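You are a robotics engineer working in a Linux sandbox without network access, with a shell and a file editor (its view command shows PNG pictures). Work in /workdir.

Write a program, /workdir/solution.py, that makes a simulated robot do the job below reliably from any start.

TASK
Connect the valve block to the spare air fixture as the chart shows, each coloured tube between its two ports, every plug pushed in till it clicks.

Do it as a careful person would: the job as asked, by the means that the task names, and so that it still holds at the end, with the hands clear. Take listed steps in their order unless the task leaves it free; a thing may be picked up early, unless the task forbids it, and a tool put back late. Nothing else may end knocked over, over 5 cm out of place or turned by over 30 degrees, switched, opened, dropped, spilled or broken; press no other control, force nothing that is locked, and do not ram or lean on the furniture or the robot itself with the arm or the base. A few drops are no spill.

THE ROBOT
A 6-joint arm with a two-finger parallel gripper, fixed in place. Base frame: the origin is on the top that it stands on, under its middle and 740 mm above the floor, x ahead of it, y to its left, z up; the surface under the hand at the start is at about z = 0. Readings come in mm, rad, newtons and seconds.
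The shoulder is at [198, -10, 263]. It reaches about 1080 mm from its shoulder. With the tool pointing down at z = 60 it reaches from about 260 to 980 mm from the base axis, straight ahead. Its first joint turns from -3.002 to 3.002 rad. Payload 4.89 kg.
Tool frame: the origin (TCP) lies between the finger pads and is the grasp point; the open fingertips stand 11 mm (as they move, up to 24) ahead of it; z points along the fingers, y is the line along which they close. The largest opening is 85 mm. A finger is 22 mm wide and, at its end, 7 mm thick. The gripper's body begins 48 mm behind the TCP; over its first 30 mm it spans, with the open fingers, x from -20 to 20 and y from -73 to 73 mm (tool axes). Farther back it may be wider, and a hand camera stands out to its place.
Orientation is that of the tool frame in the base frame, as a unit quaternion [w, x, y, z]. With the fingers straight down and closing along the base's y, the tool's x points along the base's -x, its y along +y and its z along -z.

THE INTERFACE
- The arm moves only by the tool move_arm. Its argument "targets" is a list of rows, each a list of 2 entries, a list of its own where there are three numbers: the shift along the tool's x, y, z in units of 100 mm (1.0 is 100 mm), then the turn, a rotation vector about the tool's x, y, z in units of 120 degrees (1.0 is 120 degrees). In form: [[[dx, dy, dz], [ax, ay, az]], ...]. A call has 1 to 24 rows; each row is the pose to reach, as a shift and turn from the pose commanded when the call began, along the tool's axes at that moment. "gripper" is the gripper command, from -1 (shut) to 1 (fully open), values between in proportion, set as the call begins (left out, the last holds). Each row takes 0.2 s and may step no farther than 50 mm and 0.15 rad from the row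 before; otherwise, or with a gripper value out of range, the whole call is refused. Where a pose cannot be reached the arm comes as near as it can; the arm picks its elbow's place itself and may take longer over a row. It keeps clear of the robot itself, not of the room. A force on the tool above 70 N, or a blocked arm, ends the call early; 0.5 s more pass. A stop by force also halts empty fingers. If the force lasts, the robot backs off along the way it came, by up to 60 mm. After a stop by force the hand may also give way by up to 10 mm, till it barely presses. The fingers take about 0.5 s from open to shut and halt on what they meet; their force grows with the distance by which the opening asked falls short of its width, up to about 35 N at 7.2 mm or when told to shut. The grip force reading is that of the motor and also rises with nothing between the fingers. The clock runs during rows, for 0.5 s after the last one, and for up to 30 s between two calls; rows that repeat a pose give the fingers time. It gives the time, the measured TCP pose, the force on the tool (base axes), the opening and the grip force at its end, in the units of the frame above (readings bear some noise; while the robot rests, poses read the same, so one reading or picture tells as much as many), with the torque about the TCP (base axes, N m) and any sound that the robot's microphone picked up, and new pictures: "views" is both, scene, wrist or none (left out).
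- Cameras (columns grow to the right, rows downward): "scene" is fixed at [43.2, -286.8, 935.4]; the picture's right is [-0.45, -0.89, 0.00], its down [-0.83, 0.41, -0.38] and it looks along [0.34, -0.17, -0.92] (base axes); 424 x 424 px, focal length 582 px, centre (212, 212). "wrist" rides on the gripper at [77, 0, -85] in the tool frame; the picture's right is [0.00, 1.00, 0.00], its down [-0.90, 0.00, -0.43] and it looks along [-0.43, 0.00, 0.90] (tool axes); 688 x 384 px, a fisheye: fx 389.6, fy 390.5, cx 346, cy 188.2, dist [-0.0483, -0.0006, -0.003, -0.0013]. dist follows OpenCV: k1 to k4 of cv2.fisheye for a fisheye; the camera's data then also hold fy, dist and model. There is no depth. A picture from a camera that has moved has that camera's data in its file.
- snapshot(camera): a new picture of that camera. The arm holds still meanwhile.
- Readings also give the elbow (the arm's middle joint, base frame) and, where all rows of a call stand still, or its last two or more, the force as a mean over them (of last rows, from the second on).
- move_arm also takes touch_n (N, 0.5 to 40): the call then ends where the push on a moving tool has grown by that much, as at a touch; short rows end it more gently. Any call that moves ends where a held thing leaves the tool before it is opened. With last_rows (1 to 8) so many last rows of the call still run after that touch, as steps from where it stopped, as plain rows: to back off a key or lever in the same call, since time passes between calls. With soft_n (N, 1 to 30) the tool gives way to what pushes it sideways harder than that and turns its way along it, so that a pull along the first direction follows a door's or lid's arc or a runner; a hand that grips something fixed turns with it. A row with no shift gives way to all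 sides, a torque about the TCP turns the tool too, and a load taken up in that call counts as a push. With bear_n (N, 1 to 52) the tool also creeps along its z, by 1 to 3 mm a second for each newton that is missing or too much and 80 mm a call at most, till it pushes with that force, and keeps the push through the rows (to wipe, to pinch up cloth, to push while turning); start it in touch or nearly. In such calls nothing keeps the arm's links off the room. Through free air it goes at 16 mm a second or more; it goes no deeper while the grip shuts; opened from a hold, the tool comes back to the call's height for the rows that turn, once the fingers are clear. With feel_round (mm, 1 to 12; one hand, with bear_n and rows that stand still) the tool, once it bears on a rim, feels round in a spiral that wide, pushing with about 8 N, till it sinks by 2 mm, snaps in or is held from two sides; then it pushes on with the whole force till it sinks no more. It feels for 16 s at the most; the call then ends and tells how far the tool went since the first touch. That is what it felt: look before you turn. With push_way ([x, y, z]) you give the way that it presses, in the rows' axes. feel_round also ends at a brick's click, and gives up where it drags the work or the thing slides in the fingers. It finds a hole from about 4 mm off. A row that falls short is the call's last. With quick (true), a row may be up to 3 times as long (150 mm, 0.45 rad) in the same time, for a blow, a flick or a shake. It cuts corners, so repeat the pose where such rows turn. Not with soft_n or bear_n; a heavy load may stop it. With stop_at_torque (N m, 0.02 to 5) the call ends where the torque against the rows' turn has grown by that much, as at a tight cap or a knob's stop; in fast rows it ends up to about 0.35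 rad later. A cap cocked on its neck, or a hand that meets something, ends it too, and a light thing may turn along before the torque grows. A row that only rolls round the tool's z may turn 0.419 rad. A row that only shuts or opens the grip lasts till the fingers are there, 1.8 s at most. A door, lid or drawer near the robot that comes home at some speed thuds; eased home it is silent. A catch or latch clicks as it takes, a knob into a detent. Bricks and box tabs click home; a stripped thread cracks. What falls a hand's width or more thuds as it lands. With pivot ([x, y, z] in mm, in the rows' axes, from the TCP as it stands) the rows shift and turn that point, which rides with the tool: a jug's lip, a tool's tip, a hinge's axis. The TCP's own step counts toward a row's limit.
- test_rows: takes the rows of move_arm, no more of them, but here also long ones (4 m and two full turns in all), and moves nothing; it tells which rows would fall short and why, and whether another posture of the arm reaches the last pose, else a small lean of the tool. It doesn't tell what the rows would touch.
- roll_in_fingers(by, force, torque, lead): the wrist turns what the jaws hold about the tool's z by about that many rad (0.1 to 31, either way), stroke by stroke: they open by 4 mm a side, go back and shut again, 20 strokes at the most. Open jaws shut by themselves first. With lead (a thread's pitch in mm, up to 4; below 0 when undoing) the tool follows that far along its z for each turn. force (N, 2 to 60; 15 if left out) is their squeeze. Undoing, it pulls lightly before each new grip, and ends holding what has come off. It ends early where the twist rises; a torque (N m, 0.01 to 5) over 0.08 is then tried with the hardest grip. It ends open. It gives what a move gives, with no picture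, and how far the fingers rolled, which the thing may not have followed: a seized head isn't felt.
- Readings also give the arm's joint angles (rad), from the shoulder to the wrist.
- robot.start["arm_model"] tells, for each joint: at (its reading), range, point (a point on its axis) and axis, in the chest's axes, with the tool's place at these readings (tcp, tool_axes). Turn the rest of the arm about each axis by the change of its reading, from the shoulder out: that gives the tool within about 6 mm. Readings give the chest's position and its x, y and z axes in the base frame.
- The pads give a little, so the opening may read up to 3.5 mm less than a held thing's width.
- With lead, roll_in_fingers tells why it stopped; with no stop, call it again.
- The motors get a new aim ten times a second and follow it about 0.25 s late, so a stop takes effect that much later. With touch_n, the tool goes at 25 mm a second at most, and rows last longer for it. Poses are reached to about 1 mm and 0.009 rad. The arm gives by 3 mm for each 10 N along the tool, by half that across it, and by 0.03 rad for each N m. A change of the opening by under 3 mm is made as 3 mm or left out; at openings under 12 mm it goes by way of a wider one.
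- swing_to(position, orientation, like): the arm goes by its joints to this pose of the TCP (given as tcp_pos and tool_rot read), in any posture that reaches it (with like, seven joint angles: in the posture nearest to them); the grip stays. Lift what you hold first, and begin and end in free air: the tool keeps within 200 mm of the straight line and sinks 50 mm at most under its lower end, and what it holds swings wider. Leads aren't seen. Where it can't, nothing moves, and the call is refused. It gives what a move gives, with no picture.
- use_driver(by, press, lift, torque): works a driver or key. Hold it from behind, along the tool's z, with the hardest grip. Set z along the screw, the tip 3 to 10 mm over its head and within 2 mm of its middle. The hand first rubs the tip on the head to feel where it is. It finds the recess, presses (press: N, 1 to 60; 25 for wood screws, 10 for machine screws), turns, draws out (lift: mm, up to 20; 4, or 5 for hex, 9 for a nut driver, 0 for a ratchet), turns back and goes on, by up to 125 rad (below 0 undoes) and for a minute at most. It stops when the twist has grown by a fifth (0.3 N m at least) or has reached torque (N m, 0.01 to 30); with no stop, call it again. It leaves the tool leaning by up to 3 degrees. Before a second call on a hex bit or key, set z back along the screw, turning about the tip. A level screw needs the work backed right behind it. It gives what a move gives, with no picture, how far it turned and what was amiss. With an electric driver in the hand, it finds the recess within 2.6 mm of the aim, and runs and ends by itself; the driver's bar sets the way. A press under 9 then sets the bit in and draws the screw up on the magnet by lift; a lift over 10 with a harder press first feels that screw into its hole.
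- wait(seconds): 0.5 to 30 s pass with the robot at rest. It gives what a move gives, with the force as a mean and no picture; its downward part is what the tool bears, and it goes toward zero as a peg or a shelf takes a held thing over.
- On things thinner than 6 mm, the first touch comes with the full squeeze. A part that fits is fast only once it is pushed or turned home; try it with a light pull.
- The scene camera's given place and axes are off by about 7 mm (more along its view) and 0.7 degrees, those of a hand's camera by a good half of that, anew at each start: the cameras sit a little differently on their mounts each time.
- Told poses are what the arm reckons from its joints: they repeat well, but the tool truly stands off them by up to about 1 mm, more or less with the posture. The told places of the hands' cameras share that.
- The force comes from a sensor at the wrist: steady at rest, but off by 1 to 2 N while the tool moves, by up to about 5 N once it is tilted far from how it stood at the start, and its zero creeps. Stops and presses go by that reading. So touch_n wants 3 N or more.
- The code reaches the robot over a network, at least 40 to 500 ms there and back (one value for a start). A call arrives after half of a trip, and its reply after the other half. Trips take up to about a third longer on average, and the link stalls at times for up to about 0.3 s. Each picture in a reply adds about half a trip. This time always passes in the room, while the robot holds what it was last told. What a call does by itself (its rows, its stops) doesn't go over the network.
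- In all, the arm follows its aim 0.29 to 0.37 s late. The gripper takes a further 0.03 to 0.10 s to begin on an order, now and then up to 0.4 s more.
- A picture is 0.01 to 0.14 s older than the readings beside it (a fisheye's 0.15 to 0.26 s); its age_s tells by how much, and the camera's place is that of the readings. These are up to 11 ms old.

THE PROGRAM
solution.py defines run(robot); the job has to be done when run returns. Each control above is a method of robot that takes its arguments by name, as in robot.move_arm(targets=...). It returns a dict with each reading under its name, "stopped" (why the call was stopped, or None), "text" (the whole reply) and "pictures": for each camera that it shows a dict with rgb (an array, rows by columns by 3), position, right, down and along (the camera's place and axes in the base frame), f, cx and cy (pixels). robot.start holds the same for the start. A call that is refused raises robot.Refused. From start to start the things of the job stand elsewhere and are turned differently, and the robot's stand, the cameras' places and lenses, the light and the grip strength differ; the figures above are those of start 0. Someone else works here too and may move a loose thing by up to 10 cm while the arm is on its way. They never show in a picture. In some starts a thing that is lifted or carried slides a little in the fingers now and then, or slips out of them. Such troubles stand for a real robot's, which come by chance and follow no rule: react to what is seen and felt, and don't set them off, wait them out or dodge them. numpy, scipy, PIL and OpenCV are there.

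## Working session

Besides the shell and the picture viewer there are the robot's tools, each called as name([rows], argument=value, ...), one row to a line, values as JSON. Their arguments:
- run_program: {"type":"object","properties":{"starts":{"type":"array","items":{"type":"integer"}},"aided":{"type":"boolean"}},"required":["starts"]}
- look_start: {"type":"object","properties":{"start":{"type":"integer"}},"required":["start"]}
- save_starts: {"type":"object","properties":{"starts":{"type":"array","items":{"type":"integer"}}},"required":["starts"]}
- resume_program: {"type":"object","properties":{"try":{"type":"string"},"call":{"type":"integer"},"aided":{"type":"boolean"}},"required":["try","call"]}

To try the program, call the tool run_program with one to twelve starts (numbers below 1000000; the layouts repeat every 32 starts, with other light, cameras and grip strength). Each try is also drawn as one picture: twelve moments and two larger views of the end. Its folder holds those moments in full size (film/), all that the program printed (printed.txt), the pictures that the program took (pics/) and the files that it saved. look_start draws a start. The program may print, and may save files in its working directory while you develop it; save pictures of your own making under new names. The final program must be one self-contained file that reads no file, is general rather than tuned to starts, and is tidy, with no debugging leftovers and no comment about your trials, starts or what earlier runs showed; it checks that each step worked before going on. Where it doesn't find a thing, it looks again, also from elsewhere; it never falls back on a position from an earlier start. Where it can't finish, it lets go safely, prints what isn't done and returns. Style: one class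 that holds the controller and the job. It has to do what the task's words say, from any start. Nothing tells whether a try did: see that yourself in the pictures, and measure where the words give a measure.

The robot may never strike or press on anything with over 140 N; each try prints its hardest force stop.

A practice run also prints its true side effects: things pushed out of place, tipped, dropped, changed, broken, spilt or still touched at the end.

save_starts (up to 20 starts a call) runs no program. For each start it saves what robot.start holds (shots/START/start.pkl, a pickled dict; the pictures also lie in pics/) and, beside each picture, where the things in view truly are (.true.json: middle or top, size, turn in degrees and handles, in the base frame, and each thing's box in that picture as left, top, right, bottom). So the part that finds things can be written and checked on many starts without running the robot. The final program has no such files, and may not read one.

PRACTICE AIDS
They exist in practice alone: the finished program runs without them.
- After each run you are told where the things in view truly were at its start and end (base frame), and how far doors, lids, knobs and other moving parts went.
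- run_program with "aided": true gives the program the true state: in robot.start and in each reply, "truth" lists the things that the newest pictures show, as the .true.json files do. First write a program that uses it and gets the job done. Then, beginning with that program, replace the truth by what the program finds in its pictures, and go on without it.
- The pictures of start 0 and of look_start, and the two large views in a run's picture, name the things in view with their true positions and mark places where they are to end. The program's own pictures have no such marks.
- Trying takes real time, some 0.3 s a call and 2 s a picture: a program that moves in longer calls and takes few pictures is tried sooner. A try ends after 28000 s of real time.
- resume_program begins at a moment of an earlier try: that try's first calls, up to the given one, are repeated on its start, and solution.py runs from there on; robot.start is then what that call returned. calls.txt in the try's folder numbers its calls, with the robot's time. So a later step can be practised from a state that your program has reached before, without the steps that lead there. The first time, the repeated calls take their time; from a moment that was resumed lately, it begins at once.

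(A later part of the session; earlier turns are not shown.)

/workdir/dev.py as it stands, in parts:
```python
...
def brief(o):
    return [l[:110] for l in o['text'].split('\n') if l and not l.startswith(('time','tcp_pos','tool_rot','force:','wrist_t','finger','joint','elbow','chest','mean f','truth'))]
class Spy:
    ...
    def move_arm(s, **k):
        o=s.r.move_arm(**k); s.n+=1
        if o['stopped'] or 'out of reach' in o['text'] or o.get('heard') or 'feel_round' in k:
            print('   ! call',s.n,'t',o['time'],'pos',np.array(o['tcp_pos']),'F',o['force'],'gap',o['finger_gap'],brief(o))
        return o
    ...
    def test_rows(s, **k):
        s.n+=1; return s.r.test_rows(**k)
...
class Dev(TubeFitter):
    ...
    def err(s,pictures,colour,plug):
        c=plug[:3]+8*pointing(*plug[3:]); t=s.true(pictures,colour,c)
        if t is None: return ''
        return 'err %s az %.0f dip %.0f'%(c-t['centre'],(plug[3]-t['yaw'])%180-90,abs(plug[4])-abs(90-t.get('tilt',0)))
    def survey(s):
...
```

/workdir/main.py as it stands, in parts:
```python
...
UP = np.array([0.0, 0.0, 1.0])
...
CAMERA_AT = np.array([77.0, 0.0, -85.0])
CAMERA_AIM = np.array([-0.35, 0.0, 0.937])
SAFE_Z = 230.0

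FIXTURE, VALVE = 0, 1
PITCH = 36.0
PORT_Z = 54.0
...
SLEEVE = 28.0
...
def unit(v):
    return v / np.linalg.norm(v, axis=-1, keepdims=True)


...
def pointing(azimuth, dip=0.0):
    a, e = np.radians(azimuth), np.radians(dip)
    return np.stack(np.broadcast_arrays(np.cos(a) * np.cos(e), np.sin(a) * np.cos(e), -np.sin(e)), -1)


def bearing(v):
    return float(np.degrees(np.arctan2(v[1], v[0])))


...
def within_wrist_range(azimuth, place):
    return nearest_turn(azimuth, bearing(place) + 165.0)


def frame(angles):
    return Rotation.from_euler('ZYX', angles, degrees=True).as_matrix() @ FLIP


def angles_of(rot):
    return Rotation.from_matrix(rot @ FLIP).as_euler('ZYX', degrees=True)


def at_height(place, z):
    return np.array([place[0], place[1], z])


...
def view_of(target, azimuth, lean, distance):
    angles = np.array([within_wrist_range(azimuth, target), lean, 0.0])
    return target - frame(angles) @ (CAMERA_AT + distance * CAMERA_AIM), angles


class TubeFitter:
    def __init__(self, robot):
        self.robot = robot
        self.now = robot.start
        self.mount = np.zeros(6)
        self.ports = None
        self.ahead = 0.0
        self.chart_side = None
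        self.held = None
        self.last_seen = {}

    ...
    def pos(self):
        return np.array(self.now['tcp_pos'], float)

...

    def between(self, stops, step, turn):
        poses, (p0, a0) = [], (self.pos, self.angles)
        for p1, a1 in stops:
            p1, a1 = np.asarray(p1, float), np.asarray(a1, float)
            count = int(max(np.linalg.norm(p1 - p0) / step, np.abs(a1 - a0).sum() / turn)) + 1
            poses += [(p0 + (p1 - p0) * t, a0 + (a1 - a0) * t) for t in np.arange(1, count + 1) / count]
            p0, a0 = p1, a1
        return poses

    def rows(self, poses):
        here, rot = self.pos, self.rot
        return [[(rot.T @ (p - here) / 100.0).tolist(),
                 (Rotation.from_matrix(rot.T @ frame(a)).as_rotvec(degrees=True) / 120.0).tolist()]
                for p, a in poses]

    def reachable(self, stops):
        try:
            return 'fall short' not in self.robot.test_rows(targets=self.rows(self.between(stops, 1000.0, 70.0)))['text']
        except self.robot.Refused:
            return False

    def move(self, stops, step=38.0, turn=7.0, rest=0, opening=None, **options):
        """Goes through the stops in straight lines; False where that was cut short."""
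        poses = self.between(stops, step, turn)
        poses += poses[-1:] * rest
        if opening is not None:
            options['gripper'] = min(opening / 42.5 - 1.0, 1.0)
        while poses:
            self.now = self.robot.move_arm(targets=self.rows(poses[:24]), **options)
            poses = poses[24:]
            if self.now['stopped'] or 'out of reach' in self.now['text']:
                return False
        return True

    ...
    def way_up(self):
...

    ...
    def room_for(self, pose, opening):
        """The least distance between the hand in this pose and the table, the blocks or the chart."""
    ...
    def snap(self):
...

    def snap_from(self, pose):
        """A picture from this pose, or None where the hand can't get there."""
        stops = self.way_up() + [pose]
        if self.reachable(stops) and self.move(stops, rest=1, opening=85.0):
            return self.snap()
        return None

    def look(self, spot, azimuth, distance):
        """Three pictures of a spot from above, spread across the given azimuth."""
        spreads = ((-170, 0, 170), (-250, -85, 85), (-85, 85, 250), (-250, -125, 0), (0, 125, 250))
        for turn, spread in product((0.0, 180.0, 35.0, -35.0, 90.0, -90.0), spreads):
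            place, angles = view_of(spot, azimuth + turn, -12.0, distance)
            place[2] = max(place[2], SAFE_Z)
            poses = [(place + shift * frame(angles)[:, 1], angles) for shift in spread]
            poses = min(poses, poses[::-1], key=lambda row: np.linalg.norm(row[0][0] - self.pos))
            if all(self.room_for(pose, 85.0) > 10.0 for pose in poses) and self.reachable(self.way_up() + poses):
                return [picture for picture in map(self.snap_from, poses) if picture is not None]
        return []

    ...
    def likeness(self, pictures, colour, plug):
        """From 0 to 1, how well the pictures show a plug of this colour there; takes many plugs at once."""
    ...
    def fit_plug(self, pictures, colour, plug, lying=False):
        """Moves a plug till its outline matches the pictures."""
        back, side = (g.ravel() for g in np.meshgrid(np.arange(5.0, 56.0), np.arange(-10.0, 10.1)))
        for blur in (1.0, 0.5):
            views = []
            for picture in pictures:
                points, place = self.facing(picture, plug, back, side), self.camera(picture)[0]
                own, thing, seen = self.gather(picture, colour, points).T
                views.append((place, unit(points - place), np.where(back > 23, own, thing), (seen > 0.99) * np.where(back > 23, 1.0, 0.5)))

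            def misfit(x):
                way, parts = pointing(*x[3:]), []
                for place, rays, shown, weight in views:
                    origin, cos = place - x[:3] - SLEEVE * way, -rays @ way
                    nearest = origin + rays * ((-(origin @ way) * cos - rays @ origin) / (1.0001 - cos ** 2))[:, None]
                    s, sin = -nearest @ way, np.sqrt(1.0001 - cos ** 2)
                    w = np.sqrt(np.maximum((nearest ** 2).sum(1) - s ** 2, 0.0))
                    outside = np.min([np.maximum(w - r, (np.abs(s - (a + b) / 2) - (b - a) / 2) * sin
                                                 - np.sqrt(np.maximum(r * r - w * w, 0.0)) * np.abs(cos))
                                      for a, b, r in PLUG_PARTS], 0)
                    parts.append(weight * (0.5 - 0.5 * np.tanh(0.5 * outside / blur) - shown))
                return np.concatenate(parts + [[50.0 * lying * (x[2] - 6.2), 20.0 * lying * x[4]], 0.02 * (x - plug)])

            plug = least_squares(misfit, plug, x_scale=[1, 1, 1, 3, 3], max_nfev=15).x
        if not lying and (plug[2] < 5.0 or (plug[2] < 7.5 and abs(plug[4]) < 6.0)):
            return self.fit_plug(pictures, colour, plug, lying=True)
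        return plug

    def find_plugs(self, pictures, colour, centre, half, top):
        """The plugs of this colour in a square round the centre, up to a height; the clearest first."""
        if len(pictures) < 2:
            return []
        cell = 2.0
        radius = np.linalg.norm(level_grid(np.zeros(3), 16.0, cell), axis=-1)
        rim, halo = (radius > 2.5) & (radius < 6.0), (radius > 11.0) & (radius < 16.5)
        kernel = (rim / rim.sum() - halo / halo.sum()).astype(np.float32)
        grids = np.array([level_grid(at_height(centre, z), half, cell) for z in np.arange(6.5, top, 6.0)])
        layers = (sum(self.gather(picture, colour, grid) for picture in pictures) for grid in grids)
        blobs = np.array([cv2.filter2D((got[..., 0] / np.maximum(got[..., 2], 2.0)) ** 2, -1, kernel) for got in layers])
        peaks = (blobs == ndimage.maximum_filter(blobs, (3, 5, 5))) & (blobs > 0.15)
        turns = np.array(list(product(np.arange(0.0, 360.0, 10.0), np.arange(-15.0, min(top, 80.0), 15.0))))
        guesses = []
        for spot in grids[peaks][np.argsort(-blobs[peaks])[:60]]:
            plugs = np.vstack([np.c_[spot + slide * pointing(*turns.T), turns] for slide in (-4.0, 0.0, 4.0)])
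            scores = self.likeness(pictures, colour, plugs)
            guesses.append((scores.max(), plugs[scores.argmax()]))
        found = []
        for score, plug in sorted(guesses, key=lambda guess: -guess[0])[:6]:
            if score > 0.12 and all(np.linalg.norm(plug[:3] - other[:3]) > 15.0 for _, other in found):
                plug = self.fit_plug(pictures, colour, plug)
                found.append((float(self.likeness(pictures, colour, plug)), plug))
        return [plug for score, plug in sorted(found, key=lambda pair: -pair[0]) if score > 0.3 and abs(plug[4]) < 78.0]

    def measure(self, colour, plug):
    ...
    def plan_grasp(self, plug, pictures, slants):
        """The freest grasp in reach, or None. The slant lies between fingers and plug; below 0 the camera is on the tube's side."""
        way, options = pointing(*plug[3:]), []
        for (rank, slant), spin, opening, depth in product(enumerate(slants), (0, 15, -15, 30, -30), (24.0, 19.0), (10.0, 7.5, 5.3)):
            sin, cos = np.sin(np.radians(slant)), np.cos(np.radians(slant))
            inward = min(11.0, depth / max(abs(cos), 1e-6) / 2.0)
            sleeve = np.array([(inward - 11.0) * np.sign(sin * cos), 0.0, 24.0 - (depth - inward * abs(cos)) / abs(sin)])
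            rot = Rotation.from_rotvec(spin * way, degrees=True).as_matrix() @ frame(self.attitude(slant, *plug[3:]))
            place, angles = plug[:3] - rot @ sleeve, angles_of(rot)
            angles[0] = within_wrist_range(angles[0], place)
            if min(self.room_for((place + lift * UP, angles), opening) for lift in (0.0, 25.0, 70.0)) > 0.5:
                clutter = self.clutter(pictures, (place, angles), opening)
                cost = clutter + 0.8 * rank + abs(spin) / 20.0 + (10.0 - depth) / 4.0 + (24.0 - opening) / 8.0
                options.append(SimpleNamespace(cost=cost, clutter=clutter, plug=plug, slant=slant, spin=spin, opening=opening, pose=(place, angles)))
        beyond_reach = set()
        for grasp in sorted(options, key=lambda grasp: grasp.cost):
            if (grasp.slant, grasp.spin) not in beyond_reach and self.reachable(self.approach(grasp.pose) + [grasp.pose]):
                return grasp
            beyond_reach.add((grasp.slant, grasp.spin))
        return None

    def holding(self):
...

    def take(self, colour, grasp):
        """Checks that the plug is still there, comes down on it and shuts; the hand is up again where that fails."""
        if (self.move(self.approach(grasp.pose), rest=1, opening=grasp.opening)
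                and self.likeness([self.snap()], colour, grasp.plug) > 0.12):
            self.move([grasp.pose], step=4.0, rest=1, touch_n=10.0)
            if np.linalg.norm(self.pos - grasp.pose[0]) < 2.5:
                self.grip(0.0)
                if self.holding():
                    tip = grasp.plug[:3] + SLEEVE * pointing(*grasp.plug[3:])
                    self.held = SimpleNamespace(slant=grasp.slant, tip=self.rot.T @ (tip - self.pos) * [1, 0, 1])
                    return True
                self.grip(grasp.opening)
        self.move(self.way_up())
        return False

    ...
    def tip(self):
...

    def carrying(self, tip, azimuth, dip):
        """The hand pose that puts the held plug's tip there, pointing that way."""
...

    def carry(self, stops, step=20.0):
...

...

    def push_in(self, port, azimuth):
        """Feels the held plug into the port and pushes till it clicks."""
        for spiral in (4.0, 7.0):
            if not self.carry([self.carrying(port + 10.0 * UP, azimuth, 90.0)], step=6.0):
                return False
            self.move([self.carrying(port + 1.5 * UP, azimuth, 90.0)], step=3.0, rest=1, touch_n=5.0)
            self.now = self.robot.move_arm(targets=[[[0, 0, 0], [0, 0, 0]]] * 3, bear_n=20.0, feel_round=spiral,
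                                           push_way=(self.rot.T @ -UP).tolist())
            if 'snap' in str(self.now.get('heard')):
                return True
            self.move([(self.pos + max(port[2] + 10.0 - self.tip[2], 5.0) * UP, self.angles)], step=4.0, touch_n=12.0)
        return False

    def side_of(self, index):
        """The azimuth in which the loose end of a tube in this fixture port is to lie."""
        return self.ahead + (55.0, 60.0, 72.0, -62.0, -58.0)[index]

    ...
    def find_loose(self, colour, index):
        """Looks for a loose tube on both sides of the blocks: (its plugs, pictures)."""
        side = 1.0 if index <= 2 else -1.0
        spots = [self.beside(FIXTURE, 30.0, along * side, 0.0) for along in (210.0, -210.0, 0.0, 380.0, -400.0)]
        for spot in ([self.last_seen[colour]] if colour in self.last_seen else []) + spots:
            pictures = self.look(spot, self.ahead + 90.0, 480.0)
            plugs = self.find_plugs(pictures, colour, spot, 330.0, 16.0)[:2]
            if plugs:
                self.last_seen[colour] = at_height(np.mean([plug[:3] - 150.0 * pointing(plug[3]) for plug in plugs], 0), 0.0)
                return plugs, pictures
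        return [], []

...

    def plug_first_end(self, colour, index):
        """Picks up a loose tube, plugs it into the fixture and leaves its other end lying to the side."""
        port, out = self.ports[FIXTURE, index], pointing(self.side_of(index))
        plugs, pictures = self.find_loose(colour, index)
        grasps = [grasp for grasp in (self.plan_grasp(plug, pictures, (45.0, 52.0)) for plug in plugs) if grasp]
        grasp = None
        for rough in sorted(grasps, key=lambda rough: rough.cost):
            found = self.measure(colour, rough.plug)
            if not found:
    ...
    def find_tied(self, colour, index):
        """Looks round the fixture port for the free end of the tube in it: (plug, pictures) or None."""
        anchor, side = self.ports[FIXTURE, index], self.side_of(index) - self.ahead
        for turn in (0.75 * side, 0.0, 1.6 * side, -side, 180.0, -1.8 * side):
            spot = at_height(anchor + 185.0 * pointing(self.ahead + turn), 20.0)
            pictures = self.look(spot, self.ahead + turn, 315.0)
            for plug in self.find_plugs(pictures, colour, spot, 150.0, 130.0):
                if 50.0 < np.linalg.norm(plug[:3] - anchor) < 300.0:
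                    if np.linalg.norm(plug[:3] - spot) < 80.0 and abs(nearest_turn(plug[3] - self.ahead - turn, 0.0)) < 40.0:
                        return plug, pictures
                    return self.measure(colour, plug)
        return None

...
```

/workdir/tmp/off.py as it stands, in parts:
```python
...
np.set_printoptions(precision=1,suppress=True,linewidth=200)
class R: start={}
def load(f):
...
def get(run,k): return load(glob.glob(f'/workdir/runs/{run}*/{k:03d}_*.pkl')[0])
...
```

```bash
cd /workdir; python3 - <<'E'
import pickle,numpy as np
for k in range(0,32,5):
    s=pickle.load(open(f'shots/{k}/start.pkl','rb')); m=s['arm_model']
    print(k,s['chest position'],np.array(s['chest axes']).round(3).tolist(),m['point'][0],s['tcp_pos'])
E
python3 - <<'E'
import re
s=open('/workdir/main.py').read()
def rep(a,b,n=1):
    global s
    assert s.count(a)>=1,a
    s=s.replace(a,b) if n==0 else s.replace(a,b,n)
rep("SAFE_Z = 230.0\n","SAFE_Z = 230.0\n# Stretched arm, its sideways offset, the link between the first two wrist joints, wrist to grasp point.\nARM_LENGTH, ARM_OFFSET, WRIST_LINK, HAND_LENGTH = 805.0, 134.0, 100.0, 242.0\n")
rep("        self.mount = np.zeros(6)\n","        self.shoulder = self.now['chest position'] + np.dot(self.now['arm_model']['point'][0], self.now['chest axes'])\n        self.mount = np.zeros(6)\n")
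rep("""    def between(self, stops, step, turn):
        poses""","""    def too_far(self, pose):
        axis = frame(pose[1])[:, 2]
        wrist = pose[0] - HAND_LENGTH * axis - self.shoulder
        hinge = pointing(bearing(wrist) + np.degrees(np.arccos(min(ARM_OFFSET / np.hypot(*wrist[:2]), 1.0))))
        return np.linalg.norm(wrist - ARM_OFFSET * hinge - WRIST_LINK * unit(np.cross(axis, hinge))) > ARM_LENGTH

    def drawn_in(self, pose):
        inward = -4.0 * pointing(bearing(pose[0] - self.shoulder))
        nearer = ((pose[0] + k * inward, pose[1]) for k in range(80))
        return next((other for other in nearer if not self.too_far(other)), pose)

    def between(self, stops, step, turn):
        \"\"\"Poses in short steps through the stops, drawn in towards the shoulder where the arm is too short.\"\"\"
        poses""")
rep("""            p1, a1 = np.asarray(p1, float), np.asarray(a1, float)
""","")
rep("        for p1, a1 in stops:\n","        for p1, a1 in map(self.drawn_in, stops):\n")
rep("""            p0, a0 = p1, a1
        return poses
""","""            p0, a0 = p1, a1
        return [self.drawn_in(pose) for pose in poses]
""")
rep("""        try:
            return 'fall short' not in self.robot.test_rows(targets=self.rows(self.between(stops, 1000.0, 70.0)))['text']
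""","""        paths = (self.between(stops, 4.0 * turn, turn) for turn in (25.0, 45.0, 90.0))
        try:
            return 'fall short' not in self.robot.test_rows(targets=self.rows(next((p for p in paths if len(p) <= 24), [])))['text']
""")
rep("def move(self, stops, step=38.0, turn=7.0,","def move(self, stops, step=34.0, turn=7.0,")
rep("""        stops = self.way_up() + [pose]
        if self.reachable(stops) and self.move(stops, rest=1, opening=85.0):
            return self.snap()
        return None
""","""        return self.snap() if self.move(self.way_up() + [pose], rest=1, opening=85.0) else None
""")
rep("""        for turn, spread in product((0.0, 180.0, 35.0, -35.0, 90.0, -90.0), spreads):
            place, angles = view_of(spot, azimuth + turn, -12.0, distance)
            place[2] = max(place[2], SAFE_Z)
            poses = [(place + shift * frame(angles)[:, 1], angles) for shift in spread]
            poses = min(poses, poses[::-1], key=lambda row: np.linalg.norm(row[0][0] - self.pos))
            if all(self.room_for(pose, 85.0) > 10.0 for pose in poses) and self.reachable(self.way_up() + poses):
""","""        for turn, spread, tilt in product((0.0, 180.0, 25.0, -25.0), spreads, (0.0, 15.0, -15.0, 30.0)):
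            rot = Rotation.from_rotvec(tilt * pointing(bearing(spot) - 90.0), degrees=True).as_matrix() @ frame((azimuth + turn, -12.0, 0.0))
            place, angles = spot - rot @ (CAMERA_AT + distance * CAMERA_AIM), angles_of(rot)
            place[2], angles[0] = max(place[2], SAFE_Z), within_wrist_range(angles[0], spot)
            poses = [(place + shift * pointing(azimuth + turn + 90.0), angles) for shift in spread]
            poses = min(poses, poses[::-1], key=lambda row: np.linalg.norm(row[0][0] - self.pos))
            if all(not self.too_far(pose) and self.room_for(pose, 85.0) > 10.0 for pose in poses) and self.reachable(self.way_up() + poses):
""")
rep("""        if not lying and (plug[2] < 5.0 or (plug[2] < 7.5 and abs(plug[4]) < 6.0)):
            return self.fit_plug(pictures, colour, plug, lying=True)
        return plug
""","""        if not lying and (plug[2] < 5.0 or (plug[2] < 7.5 and abs(plug[4]) < 6.0)):
            return self.fit_plug(pictures, colour, plug, lying=True)
        floating = plug[2] - SLEEVE * np.sin(np.radians(plug[4])) - 2.5 * np.cos(np.radians(plug[4]))
        if plug[4] > 12.0 and -6.0 < floating < 2.5:
            plug[2] -= floating
        return plug
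""")
rep("""            if score > 0.12 and all(np.linalg.norm(plug[:3] - other[:3]) > 15.0 for _, other in found):
                plug = self.fit_plug(pictures, colour, plug)
                found.append((float(self.likeness(pictures, colour, plug)), plug))
        return [plug for score, plug in sorted(found, key=lambda pair: -pair[0]) if score > 0.3 and abs(plug[4]) < 78.0]
""","""            if score > 0.12 and all(np.linalg.norm(plug[:3] - other[:3]) > 20.0 for other in found):
                plug = self.fit_plug(pictures, colour, plug, lying=top < 15.0)
                if self.likeness(pictures, colour, plug) > 0.3 and abs(plug[4]) < 78.0:
                    found.append(plug)
        return sorted(found, key=lambda plug: -self.likeness(pictures, colour, plug))
""")
rep("plugs = self.find_plugs(pictures, colour, spot, 330.0, 16.0)[:2]","plugs = self.find_plugs(pictures, colour, spot, 330.0, 14.0)[:2]")
rep("""            if min(self.room_for((place + lift * UP, angles), opening) for lift in (0.0, 25.0, 70.0)) > 0.5:
""","""            if all(not self.too_far(pose) and self.room_for(pose, opening) > 0.5 for pose in ((place + lift * UP, angles) for lift in (0, 30, 70))):
""")
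rep("slant=slant, spin=spin, opening=opening, pose=(place, angles)))","slant=slant, spin=spin,\n                                               opening=opening, depth=depth, pose=(place, angles)))")
rep("if np.linalg.norm(self.pos - grasp.pose[0]) < 2.5:","if np.linalg.norm(self.pos - grasp.pose[0]) < grasp.depth - 3.0:")
a=s.index("    def push_in("); b=s.index("    def side_of(")
s=s[:a]+'''    def press(self, **options):
        """Pushes the held plug straight down; tells whether it clicked."""
        self.now = self.robot.move_arm(targets=[[[0, 0, 0], [0, 0, 0]]] * 3, push_way=(self.rot.T @ -UP).tolist(), **options)
        return 'snap' in str(self.now.get('heard'))

    def holds_fast(self):
        """Tries the plug with a light pull."""
        seated, before = (self.pos, self.angles), self.now['force'][2]
        self.move([(seated[0] + 2.5 * UP, seated[1])], rest=3)
        pull = before - self.now['force'][2]
        self.move([seated], rest=1)
        return pull > 3.0

    def push_in(self, port, azimuth):
        """Feels the held plug into the port and pushes till it clicks."""
        aim, spiral = port, 4.0
        for _ in range(4):
            if not self.carry([self.carrying(aim + 10.0 * UP, azimuth, 90.0)], step=6.0):
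                return False
            self.move([self.carrying(aim + 1.5 * UP, azimuth, 90.0)], step=3.0, rest=1, touch_n=5.0)
            clicked = self.press(bear_n=20.0, feel_round=spiral)
            went = np.array(self.now.get('the tool went since the first touch', np.zeros(3)), float)
            slid = np.linalg.norm(went[:2])
            if not clicked and went[2] < -3.0 and slid < 4.0:
                clicked = self.press(bear_n=24.0, feel_round=1.0)
            if not self.holding():
                return False
            if (clicked or went[2] < -8.0) and self.holds_fast():
                return True
            if went[2] < -3.0 and slid > 3.5:
                # The tip has dropped off the collar's rim, so the bore lies a collar's radius back.
                aim = aim + went * [1, 1, 0] * (1.0 - 8.3 / slid)
            elif went[2] > -3.0:
                spiral = 7.0
            self.move([(self.pos + max(port[2] + 10.0 - self.tip[2], 5.0) * UP, self.angles)], step=4.0, touch_n=12.0)
        return False

'''+s[b:]
rep("""        for turn in (0.75 * side, 0.0, 1.6 * side, -side, 180.0, -1.8 * side):
            spot = at_height(anchor + 185.0 * pointing(self.ahead + turn), 20.0)
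""","""        for turn in (0.85 * side, 0.0, 1.8 * side, -side, 180.0, -1.8 * side):
            spot = at_height(anchor + 190.0 * pointing(self.ahead + (0.8 * turn if abs(turn) < 90.0 else turn)), 20.0)
""")
open('/workdir/main.py','w').write(s)
d=open('/workdir/dev.py').read()
d=d.replace("    def plug_first_end(","""    def holds_fast(s):
        f=s.now['force']; z=s.pos[2]; mv=s.move
        def spy(*a,**k):
            r=mv(*a,**k); print('    pull dz %.1f'%(s.pos[2]-z),f,s.now['force']); return r
        s.move=spy; r=super().holds_fast(); del s.move; return r
    def plug_first_end(""")
d=d.replace("'gap',o['finger_gap'],brief(o))","'gap',o['finger_gap'],[l for l in brief(o) if 'it sank and bears' not in l])")
d=d.replace("return 'err %s az %.0f dip %.0f'%(c-t['centre'],(plug[3]-t['yaw'])%180-90,","return 'err %s dip %.0f'%(c-t['centre'],")
open('/workdir/dev.py','w').write(d)
E
cat main.py dev.py > solution.py; python3 -c "import solution"; sed -i "s/^class R: start={}/class R: start=pickle.load(open('\/workdir\/shots\/0\/start.pkl','rb'))/" tmp/off.py; cd tmp; python3 - <<'E'
from off import *
c=TubeFitter(R)
print(c.shoulder)
for p,a in [([356.2,-757.8,378.6],[90,-10,0]),([341.5,-850.3,198.5],[22,-25,0]),([223.4,-899.2,215.3],[196,-25,0])]:
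    print(c.too_far((np.array(p),np.array(a))),c.drawn_in((np.array(p),np.array(a))))
# sign of the tilt: the wrist must come nearer to the robot
spot=np.array([300,-760,0.]); rot=Rotation.from_rotvec(15*pointing(bearing(spot)-90),degrees=True).as_matrix()@frame((90,-12,0)); print(spot-rot@(CAMERA_AT+480*CAMERA_AIM))
E
```

```text
0 [0.1, 0.0, 263.1] [[1.0, 0.0, 0.0], [0.0, 1.0, 0.0], [0.0, 0.0, 1.0]] [60.0, 0.0, 0.0] [152.6, -561.6, 283.9]
5 [-0.2, -0.0, 263.0] [[1.0, 0.0, 0.0], [0.0, 1.0, 0.0], [0.0, 0.0, 1.0]] [60.0, 0.0, 0.0] [160.7, -436.1, 315.3]
10 [-0.0, -0.2, 263.1] [[1.0, -0.0, 0.0], [0.0, 1.0, 0.0], [0.0, 0.0, 1.0]] [60.0, 0.0, 0.0] [-50.0, -558.4, 302.5]
15 [-0.1, -0.1, 262.9] [[1.0, 0.0, 0.0], [0.0, 1.0, 0.0], [0.0, 0.0, 1.0]] [60.0, 0.0, 0.0] [469.8, -238.6, 310.2]
20 [-0.1, -0.0, 263.0] [[1.0, 0.0, 0.0], [0.0, 1.0, 0.0], [0.0, 0.0, 1.0]] [60.0, 0.0, 0.0] [60.1, -579.6, 306.6]
25 [-0.2, 0.0, 263.0] [[1.0, 0.0, 0.0], [0.0, 1.0, 0.0], [0.0, 0.0, 1.0]] [60.0, 0.0, 0.0] [623.2, -161.1, 270.8]
30 [-0.1, 0.2, 262.9] [[1.0, 0.0, 0.0], [0.0, 1.0, 0.0], [0.0, 0.0, 1.0]] [60.0, 0.0, 0.0] [91.0, -474.6, 343.4]
[ 60.1   0.  263.1]
True (array([ 344.6, -728. ,  378.6]), array([ 90, -10,   0]))
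True (array([ 336.5, -835.1,  198.5]), array([ 22, -25,   0]))
True (array([ 221.3, -887.4,  215.3]), array([196, -25,   0]))
[ 264.4 -656.8  359.7]
```

run_program(starts=[0,3], aided=true)

```text
start 0: the program ran to its end; ended at 1577 s after 815 calls; force stops 0; side effects: none; picture: runs/013_start0/film.png
truly, at the start (base frame, mm): red air tube middle [209.0, -222.0, 4.0]; red plug middle [352.0, -215.0, 6.0], turned -87.0 degrees; red plug middle [65.0, -232.0, 6.0], turned -87.0 degrees; blue air tube middle [251.0, -675.0, 4.0]; blue plug middle [391.0, -711.0, 6.0], turned -105.0 degrees; blue plug middle [113.0, -635.0, 6.0], turned -105.0 degrees; yellow air tube middle [293.0, -270.0, 4.0]; yellow plug middle [436.0, -262.0, 6.0], turned -86.0 degrees; yellow plug middle [149.0, -283.0, 6.0], turned -86.0 degrees; black air tube middle [299.0, -615.0, 4.0]; black plug middle [441.0, -634.0, 6.0], turned -99.0 degrees; black plug middle [157.0, -592.0, 6.0], turned -99.0 degrees; white air tube middle [272.0, -305.0, 4.0]; white plug middle [416.0, -299.0, 6.0], turned -87.0 degrees; white plug middle [128.0, -315.0, 6.0], turned -87.0 degrees
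truly, at the end (base frame, mm): red air tube middle [337.0, -372.0, 132.0]; red plug middle [385.0, -373.0, 63.0], turned -163.0 degrees; red plug middle [280.0, -409.0, 59.0], turned -44.0 degrees; blue air tube middle [356.0, -511.0, 96.0]; blue plug middle [280.0, -481.0, 59.0], turned -151.0 degrees; blue plug middle [428.0, -570.0, 17.0], turned -45.0 degrees; yellow air tube middle [335.0, -403.0, 134.0]; yellow plug middle [280.0, -373.0, 59.0], turned -77.0 degrees; black air tube middle [337.0, -505.0, 136.0]; black plug middle [385.0, -481.0, 63.0], turned -45.0 degrees; black plug middle [280.0, -517.0, 59.0], turned -90.0 degrees; white air tube middle [337.0, -473.0, 134.0]; white plug middle [280.0, -445.0, 59.0], turned -81.0 degrees; tube chart middle [613.0, -453.0, 133.0], turned -91.0 degrees
False n 694 slant 35.0 spin 30 open 19.0 clut 22.2 gap 19.2 
== second blue n 694 t 1355.0
  find 64 blue 150.0 n 701  0.84 [ 424. -570.   24.  360.   55.] err [ 0.1 -0.3  0.9] dip 3 
  find 65 blue 40.0 n 708  0.74 [ 423. -570.   25.  358.   57.] err [-0.3 -0.5  1.1] dip 5 
  take False n 712 slant 35.0 spin 30 open 19.0 clut 21.9 gap 18.9 
Not done: the blue tube (2 to D) is plugged into the fixture only.
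== first black n 712 t 1387.7
  find 66 black 330.0 n 719  0.90 [ 166. -592.    6.  172.   -0.] err [0.7 0.6 0.2] dip 0 | 0.81 [ 434. -633.    6.  351.    0.] err [ 0.5 -0.   0.2] dip 0 
  find 67 black 40.0 n 728  0.66 [ 165. -593.    6.  173.   -0.] err [-0.2  0.3  0.2] dip 0 
  take True n 733 slant 45.0 spin 0 open 24.0 clut 0.0 gap 14.0 [12.2  0.  40.4]
    inhand taken n 734 true-est tool [-0.3  0.1  0.1] tilt 90 est 90
   ! call 736 t 1429.0 pos [ 207.  -597.5  163.1] F [1.1, 0.5, 1.4] gap 0.0 ['stopped in row 7: the held thing left the tool; the commanded pose is now the measured one']
== first black n 739 t 1434.4
  find 69 black 330.0 n 746  0.90 [ 162. -587.    6.  173.    0.] err [1.2 0.6 0.2] dip 0 | 0.76 [ 429. -632.    6.  350.   -0.] err [0.4 0.8 0.2] dip 0 
  find 70 black 40.0 n 755  0.66 [ 161. -588.    6.  172.   -0.] err [ 0.2 -0.   0.2] dip 0 
  take True n 760 slant 45.0 spin 0 open 24.0 clut 0.0 gap 14.0 [11.9  0.  40.8]
    inhand taken n 761 true-est tool [0.1 0.2 0.2] tilt 90 est 90
    inhand over n 767 true-est tool [ 0.1 -0.6  0.5] tilt 1 est 0
   ! call 770 t 1494.0 pos [ 258.7 -517.6   74.6] F [1.5, 0.4, 3.5] gap 14.0 ['the tool went since the first touch: [-0.7, 0.1, -14.1]', 'heard: snap']
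    pull dz 0.2 [1.5, 0.4, 3.5] [-0.9, 0.0, -6.7]
    pull dz 0.1 [1.5, 0.4, 3.5] [1.7, -1.8, -7.0]
  push True n 772 az 180 tip-port [  2.3   0.  -13.4] ang [180.5  49.8  -0.3]
== second black n 775 t 1503.8
  find 73 black 150.0 n 795  0.62 [ 462. -616.   18.  311.   36.] err [ 1.4 -0.5  0.7] dip 4 
  take True n 801 slant 35.0 spin 0 open 24.0 clut 0.0 gap 13.5 [11.3  0.  38.4]
    inhand taken n 802 true-est tool [-1.4  0.8  0.1] tilt 58 est 55
    inhand over n 806 true-est tool [-1.1 -0.2  4.6] tilt 5 est 0
   ! call 809 t 1562.6 pos [ 401.6 -476.2   82.7] F [1.6, -0.8, 2.1] gap 11.9 ['the tool went since the first touch: [4.9, 2.0, -14.8]', 'heard: snap']
    pull dz 0.2 [1.6, -0.8, 2.1] [2.7, -0.3, -5.6]
    pull dz 0.1 [1.6, -0.8, 2.1] [3.6, 0.5, -6.9]
  push True n 811 az 15 tip-port [  3.    1.2 -11.2] ang [14.8 37.4 -0.5]

start 3: the program ran to its end; ended at 1219 s after 699 calls; force stops 0; side effects: none; picture: runs/013_start3/film.png
truly, at the start (base frame, mm): red air tube middle [288.0, -272.0, 4.0]; red plug middle [426.0, -314.0, 6.0], turned -106.0 degrees; red plug middle [149.0, -234.0, 6.0], turned -106.0 degrees; blue air tube middle [299.0, -706.0, 4.0]; blue plug middle [442.0, -683.0, 6.0], turned -82.0 degrees; blue plug middle [156.0, -724.0, 6.0], turned -82.0 degrees; yellow air tube middle [302.0, -359.0, 4.0]; yellow plug middle [441.0, -396.0, 6.0], turned -104.0 degrees; yellow plug middle [162.0, -325.0, 6.0], turned -104.0 degrees; black air tube middle [371.0, -766.0, 4.0]; black plug middle [512.0, -795.0, 6.0], turned -103.0 degrees; black plug middle [231.0, -732.0, 6.0], turned -103.0 degrees; white air tube middle [357.0, -231.0, 4.0]; white plug middle [501.0, -229.0, 6.0], turned -88.0 degrees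; white plug middle [213.0, -238.0, 6.0], turned -88.0 degrees; tube chart middle [617.0, -550.0, 133.0], turned -89.0 degrees
truly, at the end (base frame, mm): red air tube middle [338.0, -491.0, 135.0]; red plug middle [280.0, -509.0, 59.0], turned -76.0 degrees; blue air tube middle [357.0, -637.0, 84.0]; blue plug middle [425.0, -729.0, 13.0], turned -151.0 degrees; blue plug middle [280.0, -581.0, 59.0], turned -90.0 degrees; yellow air tube middle [335.0, -503.0, 135.0]; yellow plug middle [385.0, -545.0, 63.0], turned -133.0 degrees; yellow plug middle [280.0, -473.0, 59.0], turned -75.0 degrees; black air tube middle [369.0, -660.0, 84.0]; black plug middle [448.0, -741.0, 15.0], turned -134.0 degrees; black plug middle [280.0, -617.0, 59.0], turned -91.0 degrees; white air tube middle [375.0, -501.0, 73.0]; white plug middle [280.0, -545.0, 59.0], turned 90.0 degrees; white plug middle [457.0, -410.0, 12.0], turned 136.0 degrees; tube chart middle [617.0, -550.0, 133.0], turned -89.0 degrees
lut 0.0 gap 14.0 [12.2 -0.  40.2]
    inhand taken n 552 true-est tool [-0.7 -0.  -0.4] tilt 90 est 90
  LAY LOOSE (-260.0,)
== first black n 566 t 1021.2
  find 50 black 330.0 n 573  0.71 [ 430. -799.    6.    3.    0.] err [0.4 1.3 0.2] dip 0 | 0.61 [ 160. -804.    6.  178.    0.] err [ 1.4  0.8 -0.8] dip -8 
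  find 51 black 40.0 n 582  0.68 [ 430. -800.    6.    2.   -0.] err [0.5 0.4 0.2] dip 0 
  take True n 587 slant 45.0 spin 0 open 24.0 clut 0.0 gap 14.0 [12.   0.  40.1]
    inhand taken n 588 true-est tool [-0.5 -0.6 -0.2] tilt 90 est 90
    inhand over n 595 true-est tool [0.5 0.3 0. ] tilt 1 est 0
   ! call 598 t 1078.0 pos [ 260.1 -618.1   75.1] F [1.2, 0.3, 1.1] gap 14.0 ['the tool went since the first touch: [-1.2, -0.7, -11.1]', 'heard: snap']
    pull dz 0.1 [1.2, 0.3, 1.1] [-0.1, -0.4, -7.4]
    pull dz 0.1 [1.2, 0.3, 1.1] [-0.1, -0.1, -7.5]
  push True n 600 az 180 tip-port [  1.7  -0.5 -13.8] ang [179.8  48.6  -0.7]
== second black n 603 t 1086.3
  find 54 black 150.0 n 621 
  find 55 black 150.0 n 628  0.44 [ 307. -535.   39.   93.   -1.] err [ 26.3  90.4 -20.1] dip -88 | 0.30 [ 448. -735.   23.  282.   48.] err [1.1 0.3 1.6] dip 4 
  find 56 black 40.0 n 635 
== second black n 635 t 1122.5
  find 57 black 150.0 n 642  0.71 [ 448. -734.   22.  282.   47.] err [0.8 1.3 1.3] dip 3 
  take False n 648 slant 35.0 spin -30 open 24.0 clut 0.0 gap 24.2 
== second black n 648 t 1144.1
  find 58 black 150.0 n 655  0.71 [ 448. -735.   22.  282.   47.] err [0.7 1.1 1.4] dip 3 | 0.40 [ 558. -709.  112.  284.   14.] err [111.5  24.   95.4] dip -30 
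  take False n 661 slant 35.0 spin -30 open 24.0 clut 0.0 gap 24.2 
== second black n 661 t 1161.7
  find 59 black 150.0 n 668  0.67 [ 448. -735.   22.  282.   48.] err [0.7 1.2 1.5] dip 4 | 0.45 [ 557. -710.  105.  280.   35.] err [109.7  24.8  84.9] dip -9 
  take False n 674 slant 35.0 spin -30 open 24.0 clut 0.0 gap 24.2 
== second black n 674 t 1179.3
  find 60 black 150.0 n 681  0.71 [ 448. -735.   22.  283.   47.] err [1.3 1.1 1.4] dip 3 | 0.38 [ 558. -710.  112.  284.   16.] err [111.4  23.7  94.6] dip -28 
  take False n 685 slant 35.0 spin -15 open 24.0 clut 0.0 gap 24.6 
== second black n 685 t 1196.3
  find 61 black 150.0 n 692  0.71 [ 448. -735.   22.  282.   48.] err [0.9 0.9 1.5] dip 4 | 0.44 [ 557. -710.  106.  281.   29.] err [110.   23.7  87.1] dip -15 
  take False n 698 slant 35.0 spin -30 open 24.0 clut 0.0 gap 24.2 
Not done: the black tube (4 to E) is plugged into the fixture only.
```

```bash
cd /workdir; cat > tmp/s.sh <<'E'
#!/bin/bash
# short log
grep -v "pull dz\|inhand taken" /workdir/runs/$1/printed.txt | sed -e "s/; the commanded pose is now the measured one//; s/the tool went since the first touch/went/; s/true-est tool//" | cut -c1-${2:-200}
E
chmod +x tmp/s.sh; tmp/s.sh 013_start0 | head -120
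```

```text
survey True [ 2.5  3.8 -7.1  0.1  0.6  0.3] [[279.9945237340599, -445.3055083630903, 52.71405580327904], [384.8552707129623, -445.38930423379014, 56.65063534444516]] -0.0
chart {'red': (1, 0), 'blue': (3, 1), 'yellow': (0, 2), 'black': (4, 3), 'white': (2, 4)} -7.0
== first white n 16 t 40.4
  find 2 white 330.0 n 23  0.99 [ 406. -299.    6.    3.    0.] err [-1.7  0.1  0.2] dip 0 | 0.79 [ 137. -315.    6.  183.    0.] err [ 0.8 -0.7  0.2] dip 0 
  find 3 white 40.0 n 34  0.98 [ 136. -315.    6.  184.   -0.] err [ 0.4 -0.7  0.2] dip 0 
  take True n 39 slant 45.0 spin 0 open 24.0 clut 0.0 gap 14.0 [12.9 -0.  40.1]
    inhand over n 46  [ 0.2 -0.2 -1. ] tilt 3 est 0
   ! call 49 t 107.8 pos [ 260.8 -449.8   75. ] F [1.7, -0.5, 2.4] gap 14.0 ['went: [-0.8, 0.0, -14.1]', 'heard: snap']
  push True n 51 az 195 tip-port [  1.8   0.8 -13.8] ang [194.7  48.6   0.5]
== second white n 54 t 117.5
  find 6 white 150.0 n 61  0.72 [ 432. -309.   18.   66.   35.] err [-0.8 -0.3  0.6] dip 2 
  take True n 66 slant 35.0 spin 0 open 24.0 clut 0.0 gap 13.5 [11.6 -0.  38.8]
    inhand over n 72  [0.9 0.  1.4] tilt 3 est 0
   ! call 75 t 165.6 pos [ 398.3 -520.7   82.3] F [1.2, -0.6, 4.5] gap 13.2 ['went: [1.0, 0.0, -13.4]', 'heard: snap']
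  push True n 77 az -15 tip-port [ -0.2   0.7 -12.1] ang [-15.2  37.1   0.5]
== first red n 80 t 175.3
  find 9 red 330.0 n 87  0.90 [ 345. -216.    6.    3.    0.] err [ 0.6 -0.2  0.2] dip 0 | 0.52 [  70. -232.    6.  184.   -0.] err [-3.3 -0.2  0.2] dip 0 
  ASIDE red
  find 10 red 40.0 n 115  0.98 [ 345. -216.    6.    3.   -0.] err [ 0.9 -0.7  0.2] dip 0 
  take True n 121 slant 75.0 spin 0 open 24.0 clut 0.0 gap 14.0 [25.6 -0.  27.7]
  LAY LOOSE (np.float64(-310.0),)
== first red n 130 t 257.1
  find 12 red 330.0 n 137  0.90 [ 430. -764.    6.   -3.    0.] err [0.8 0.7 0.2] dip 0 | 0.86 [ 157. -755.    6.  179.    0.] err [-0.4  0.2  0.2] dip -2 
  find 13 red 40.0 n 146  0.92 [ 429. -764.    6.   -3.   -0.] err [0.1 0.2 0.2] dip 0 
  take True n 151 slant 45.0 spin 0 open 24.0 clut 0.0 gap 14.0 [12.   0.  40.4]
  LAY LOOSE (-260.0,)
== first red n 167 t 325.8
  find 15 red 330.0 n 174  0.91 [ 157. -706.    6.  174.    0.] err [-1.  -0.  -0.8] dip -9 | 0.91 [ 424. -754.    6.  344.    0.] err [ 1.2 -0.6  0.2] dip -2 
  find 16 red 40.0 n 183  0.96 [ 423. -754.    6.  344.   -0.] err [-0.  -0.5  0.2] dip -2 | 0.96 [ 423. -754.    6.  344.   -0.] err [ 0.1 -0.5  0.2] dip -2 
  take True n 188 slant 45.0 spin 0 open 24.0 clut 0.0 gap 14.0 [12.1 -0.  40. ]
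  LAY LOOSE (-260.0,)
== first red n 204 t 394.6
  find 18 red 330.0 n 211  0.93 [ 426. -742.    6.  338.    0.] err [1.1 0.  0.2] dip -2 | 0.79 [ 157. -698.    6.  185.    0.] err [-0.7  0.   0.2] dip -2 
  find 19 red 40.0 n 220  0.94 [ 425. -742.    6.  338.   -0.] err [0.1 0.1 0.2] dip -2 
  take True n 225 slant 45.0 spin 0 open 24.0 clut 0.0 gap 14.0 [12.2 -0.  40.3]
  LAY LOOSE (-260.0,)
== first red n 241 t 464.2
  find 21 red 330.0 n 248  0.80 [ 425. -712.    6.   19.    0.] err [ 1.7 -0.9 -1.8] dip -14 | 0.79 [ 155. -707.    6.  166.    0.] err [-0.6  0.1 -0.8] dip -11 
  find 22 red 40.0 n 257  0.85 [ 156. -707.    7.  169.    9.] err [ 0.5 -0.6 -0.9] dip -2 | 0.48 [ 155. -709.   11.  177.   -3.] err [-0.5 -3.9  4.4] dip -8 
  take True n 262 slant 45.0 spin 0 open 24.0 clut 0.0 gap 14.0 [12.6  0.  39.7]
    inhand over n 269  [ 0.9 -0.5 -1.4] tilt 4 est 0
   ! call 272 t 534.5 pos [ 255.1 -415.7   75.3] F [0.7, -0.3, 3.0] gap 11.9 ['went: [-6.7, -1.6, -14.6]']
   ! call 278 t 552.1 pos [ 261.6 -414.1   76.3] F [0.8, -0.1, 2.0] gap 11.9 ['went: [-2.0, -0.3, -12.2]']
   ! call 279 t 571.1 pos [ 260.7 -414.8   71.5] F [1.0, 0.1, 4.8] gap 11.9 ['went: [-1.0, -0.4, -4.8]', 'heard: snap']
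  push True n 281 az 195 tip-port [  5.3   1.8 -13.8] ang [194.6  55.7  -1.1]
== second red n 284 t 580.9
  find 25 red 150.0 n 292  0.69 [ 427. -249.   17.   90.   32.] err [0.  0.6 1.8] dip 5 
  take True n 297 slant 35.0 spin 0 open 24.0 clut 8.7 gap 13.5 [ 8.   0.  42.9]
    inhand over n 302  [-3.   0.7  1.9] tilt 5 est 0
   ! call 305 t 629.0 pos [ 406.6 -366.9   80.1] F [2.0, -0.5, 2.8] gap 12.4 ['went: [3.8, 1.3, -15.5]', 'heard: snap']
  push True n 307 az 15 tip-port [ -0.1   1.  -13.8] ang [14.1 41.6 -0.2]
== first yellow n 310 t 638.9
  find 28 yellow 330.0 n 317  0.99 [ 426. -264.    6.    3.    0.] err [-2.  -0.   0.2] dip 0 | 0.98 [ 157. -282.    6.  186.   -0.] err [1.3 0.4 0.2] dip 0 
  find 29 yellow 40.0 n 328  1.00 [ 157. -283.    6.  185.   -0.] err [ 1.4 -0.2  0.2] dip 0 
  take True n 333 slant 45.0 spin 0 open 24.0 clut 0.0 gap 14.0 [13.1  0.  39.7]
    inhand over n 340  [1.1 0.4 0.7] tilt 3 est 0
   ! call 343 t 703.6 pos [ 261.4 -378.3   75.6] F [1.4, 0.7, 2.7] gap 14.0 ['went: [-0.8, -0.2, -14.0]', 'heard: snap']
  push True n 345 az 195 tip-port [  2.    1.2 -13. ] ang [194.8  49.   -0.9]
== second yellow n 348 t 713.3
  find 32 yellow 150.0 n 356  0.99 [ 450. -255.   18.   53.   35.] err [-0.6 -0.6  0.6] dip 2 
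  take True n 361 slant 35.0 spin 0 open 24.0 clut 0.0 gap 13.5 [11.  -0.  38.5]
    inhand over n 367  [0.3 0.2 1.6] tilt 3 est 0
   ! call 370 t 763.1 pos [ 399.9 -449.1   80.9] F [2.0, 0.4, 2.7] gap 12.4 ['went: [2.3, 0.1, -14.0]', 'heard: snap']
  push True n 372 az -15 tip-port [  0.4   0.7 -12.7] ang [-14.8  38.2   0.7]
== first blue n 375 t 772.4
  find 35 blue 330.0 n 382  0.97 [ 121. -637.    6.  165.   -0.] err [0.7 0.2 0.2] dip 0 | 0.92 [ 382. -709.    6.  345.   -0.] err [-1.2 -0.2  0.2] dip 0 
  find 36 blue 40.0 n 391  0.94 [ 383. -709.    6.  346.   -0.] err [-0.7 -0.5  0.2] dip 0 
  take True n 396 slant 45.0 spin 0 open 24.0 clut 0.0 gap 14.0 [12.2  0.  40.1]
  LAY LOOSE (-260.0,)
== first blue n 411 t 841.0
  find 38 blue 330.0 n 418  0.97 [ 421. -756.    6.  344.    0.] err [-1.2  0.8  0.2] dip 0 | 0.94 [ 157. -706.    6.  173.   -0.] err [ 0.5 -0.1 -0.8] dip -9 
  find 39 blue 40.0 n 427  0.92 [ 422. -757.    6.  344.   -0.] err [-0.7  0.1  0.2] dip 0 
  take True n 432 slant 45.0 spin 0 open 24.0 clut 0.0 gap 14.0 [12.3  0.  39.7]
  LAY LOOSE (-260.0,)
== first blue n 447 t 909.1
  find 41 blue 330.0 n 454  0.98 [ 421. -755.    6.  334.    0.] err [-0.9  0.8  0.2] dip -2 | 0.90 [ 157. -698.    6.  181.    0.] err [0.4 0.4 0.2] dip -1 
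  find 42 blue 40.0 n 463  0.87 [ 421. -755.    6.  333.   -0.] err [-0.7  0.3  0.2] dip -2 
  take True n 468 slant 45.0 spin 0 open 24.0 clut 0.0 gap 14.0 [12.4  0.  39.8]
  LAY LOOSE (-260.0,)
== first blue n 483 t 978.2
  find 44 blue 330.0 n 490  0.93 [ 421. -734.    6.  356.    0.] err [-1.3  0.4  0.2] dip -1 | 0.90 [ 157. -707.    6.  168.    0.] err [ 0.5  0.1 -0.8] dip -11 
  find 45 blue 40.0 n 499  0.90 [ 421. -734.    6.  356.   -0.] err [-0.6  0.1  0.2] dip -1 | 0.90 [ 421. -734.    6.  356.   -0.] err [-0.7  0.1  0.2] dip -1 
  take True n 504 slant 45.0 spin 0 open 24.0 clut 0.0 gap 14.3 [12.  -0.  40.2]
  LAY LOOSE (-260.0,)
== first blue n 519 t 1045.4
  find 47 blue 330.0 n 526  0.85 [ 417. -766.    6.  326.   -0.] err [-0.2  0.9 -0.8] dip 0 | 0.80 [ 158. -702.    6.  184.    0.] err [-0.2  0.5 -0.8] dip 0 
  find 48 blue 40.0 n 535  0.76 [ 417. -766.    6.  326.   -0.] err [-0.3  0.8 -0.8] dip 0 
  take True n 540 slant 45.0 spin 0 open 24.0 clut 0.0 gap 13.5 [11.8 -0.  40.3]
  LAY LOOSE (-260.0,)
== first blue n 555 t 1113.5
  find 50 blue 330.0 n 562  0.85 [ 420. -720.    6.    4.    0.] err [-1.  -0.7 -0.8] dip 0 | 0.76 [ 158. -709.    6.  169.   -0.] err [0.7 0.2 0.2] dip 0 
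  find 51 blue 40.0 n 571  0.75 [ 156. -710.    6.  167.   -0.] err [-0.3 -0.2  0.2] dip 0 | 0.75 [ 157. -711.    6.  174.   -0.] err [-0.2 -2.3  0.2] dip 0 
  take True n 576 slant 45.0 spin 0 open 24.0 clut 0.0 gap 14.3 [12.6  0.  40.6]
    inhand over n 583  [-0.8  0.5  0.1] tilt 3 est 0
   ! call 586 t 1175.3 pos [ 259.  -481.3   73.8] F [1.6, 1.7, 3.2] gap 14.0 ['went: [-1.3, 0.9, -12.1]', 'heard: snap']
  push True n 588 az 180 tip-port [  2.5   0.1 -14.3] ang [180.1  50.6  -0.3]
== second blue n 591 t 1186.0
  find 54 blue 150.0 n 611  0.83 [ 423. -570.   25.  355.   58.] err [-1.1 -0.7  1.3] dip 6 
  find 55 blue 40.0 n 618  0.75 [ 424. -571.   25.  358.   57.] err [-0.  -0.7  1.1] dip 5 
  take False n 622 slant 35.0 spin 30 open 24.0 clut 22.1 gap 24.3 
== second blue n 622 t 1227.1
  find 56 blue 150.0 n 629  0.80 [ 423. -570.   25.  360.   56.] err [-0.1 -0.1  1. ] dip 4 
  find 57 blue 40.0 n 636  0.74 [ 423. -571.   25.  358.   57.] err [-0.5 -0.8  1.2] dip 5 | 0.53 [ 423. -573.   25.  340.   56.] err [-0.6 -4.3  1. ] dip 4 
  take False n 640 slant 35.0 spin 30 open 19.0 clut 20.8 gap 18.9 
== second blue n 640 t 1259.8
  find 58 blue 150.0 n 647  0.83 [ 423. -570.   24.   -0.   55.] err [ 0.  -0.4  0.8] dip 3 | 0.42 [ 277. -512.   44.  131.   48.] err [ -6.7 -26.5 -21.3] dip -41 
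  find 59 blue 40.0 n 654  0.74 [ 424. -570.   25.  359.   57.] err [-0.  -0.4  1.1] dip 5 
  take False n 658 slant 35.0 spin 30 open 24.0 clut 23.7 gap 24.3 
== second blue n 658 t 1290.6
  find 60 blue 150.0 n 665  0.84 [ 423. -570.   25.   -0.   56.] err [-0.1 -0.4  0.9] dip 4 
  find 61 blue 40.0 n 672  0.75 [ 423. -570.   25.  358.   57.] err [-0.5 -0.6  1.1] dip 5 
  take False n 676 slant 35.0 spin 30 open 19.0 clut 22.7 gap 19.2 
== second blue n 676 t 1322.0
  find 62 blue 150.0 n 683  0.83 [ 424. -570.   25.    0.   56.] err [ 0.1 -0.3  0.9] dip 4 
  find 63 blue 40.0 n 690  0.71 [ 423. -570.   25.  358.   57.] err [-0.4 -0.6  1.1] dip 5 | 0.59 [ 423. -572.   25.  342.   56.] err [-0.5 -3.7  1. ] dip 4 
  take False n 694 slant 35.0 spin 30 open 19.0 clut 22.2 gap 19.2 
== second blue n 694 t 1355.0
  find 64 blue 150.0 n 701  0.84 [ 424. -570.   24.  360.   55.] err [ 0.1 -0.3  0.9] dip 3 
  find 65 blue 40.0 n 708  0.74 [ 423. -570.   25.  358.   57.] err [-0.3 -0.5  1.1] dip 5 
  take False n 712 slant 35.0 spin 30 open 19.0 clut 21.9 gap 18.9 
```

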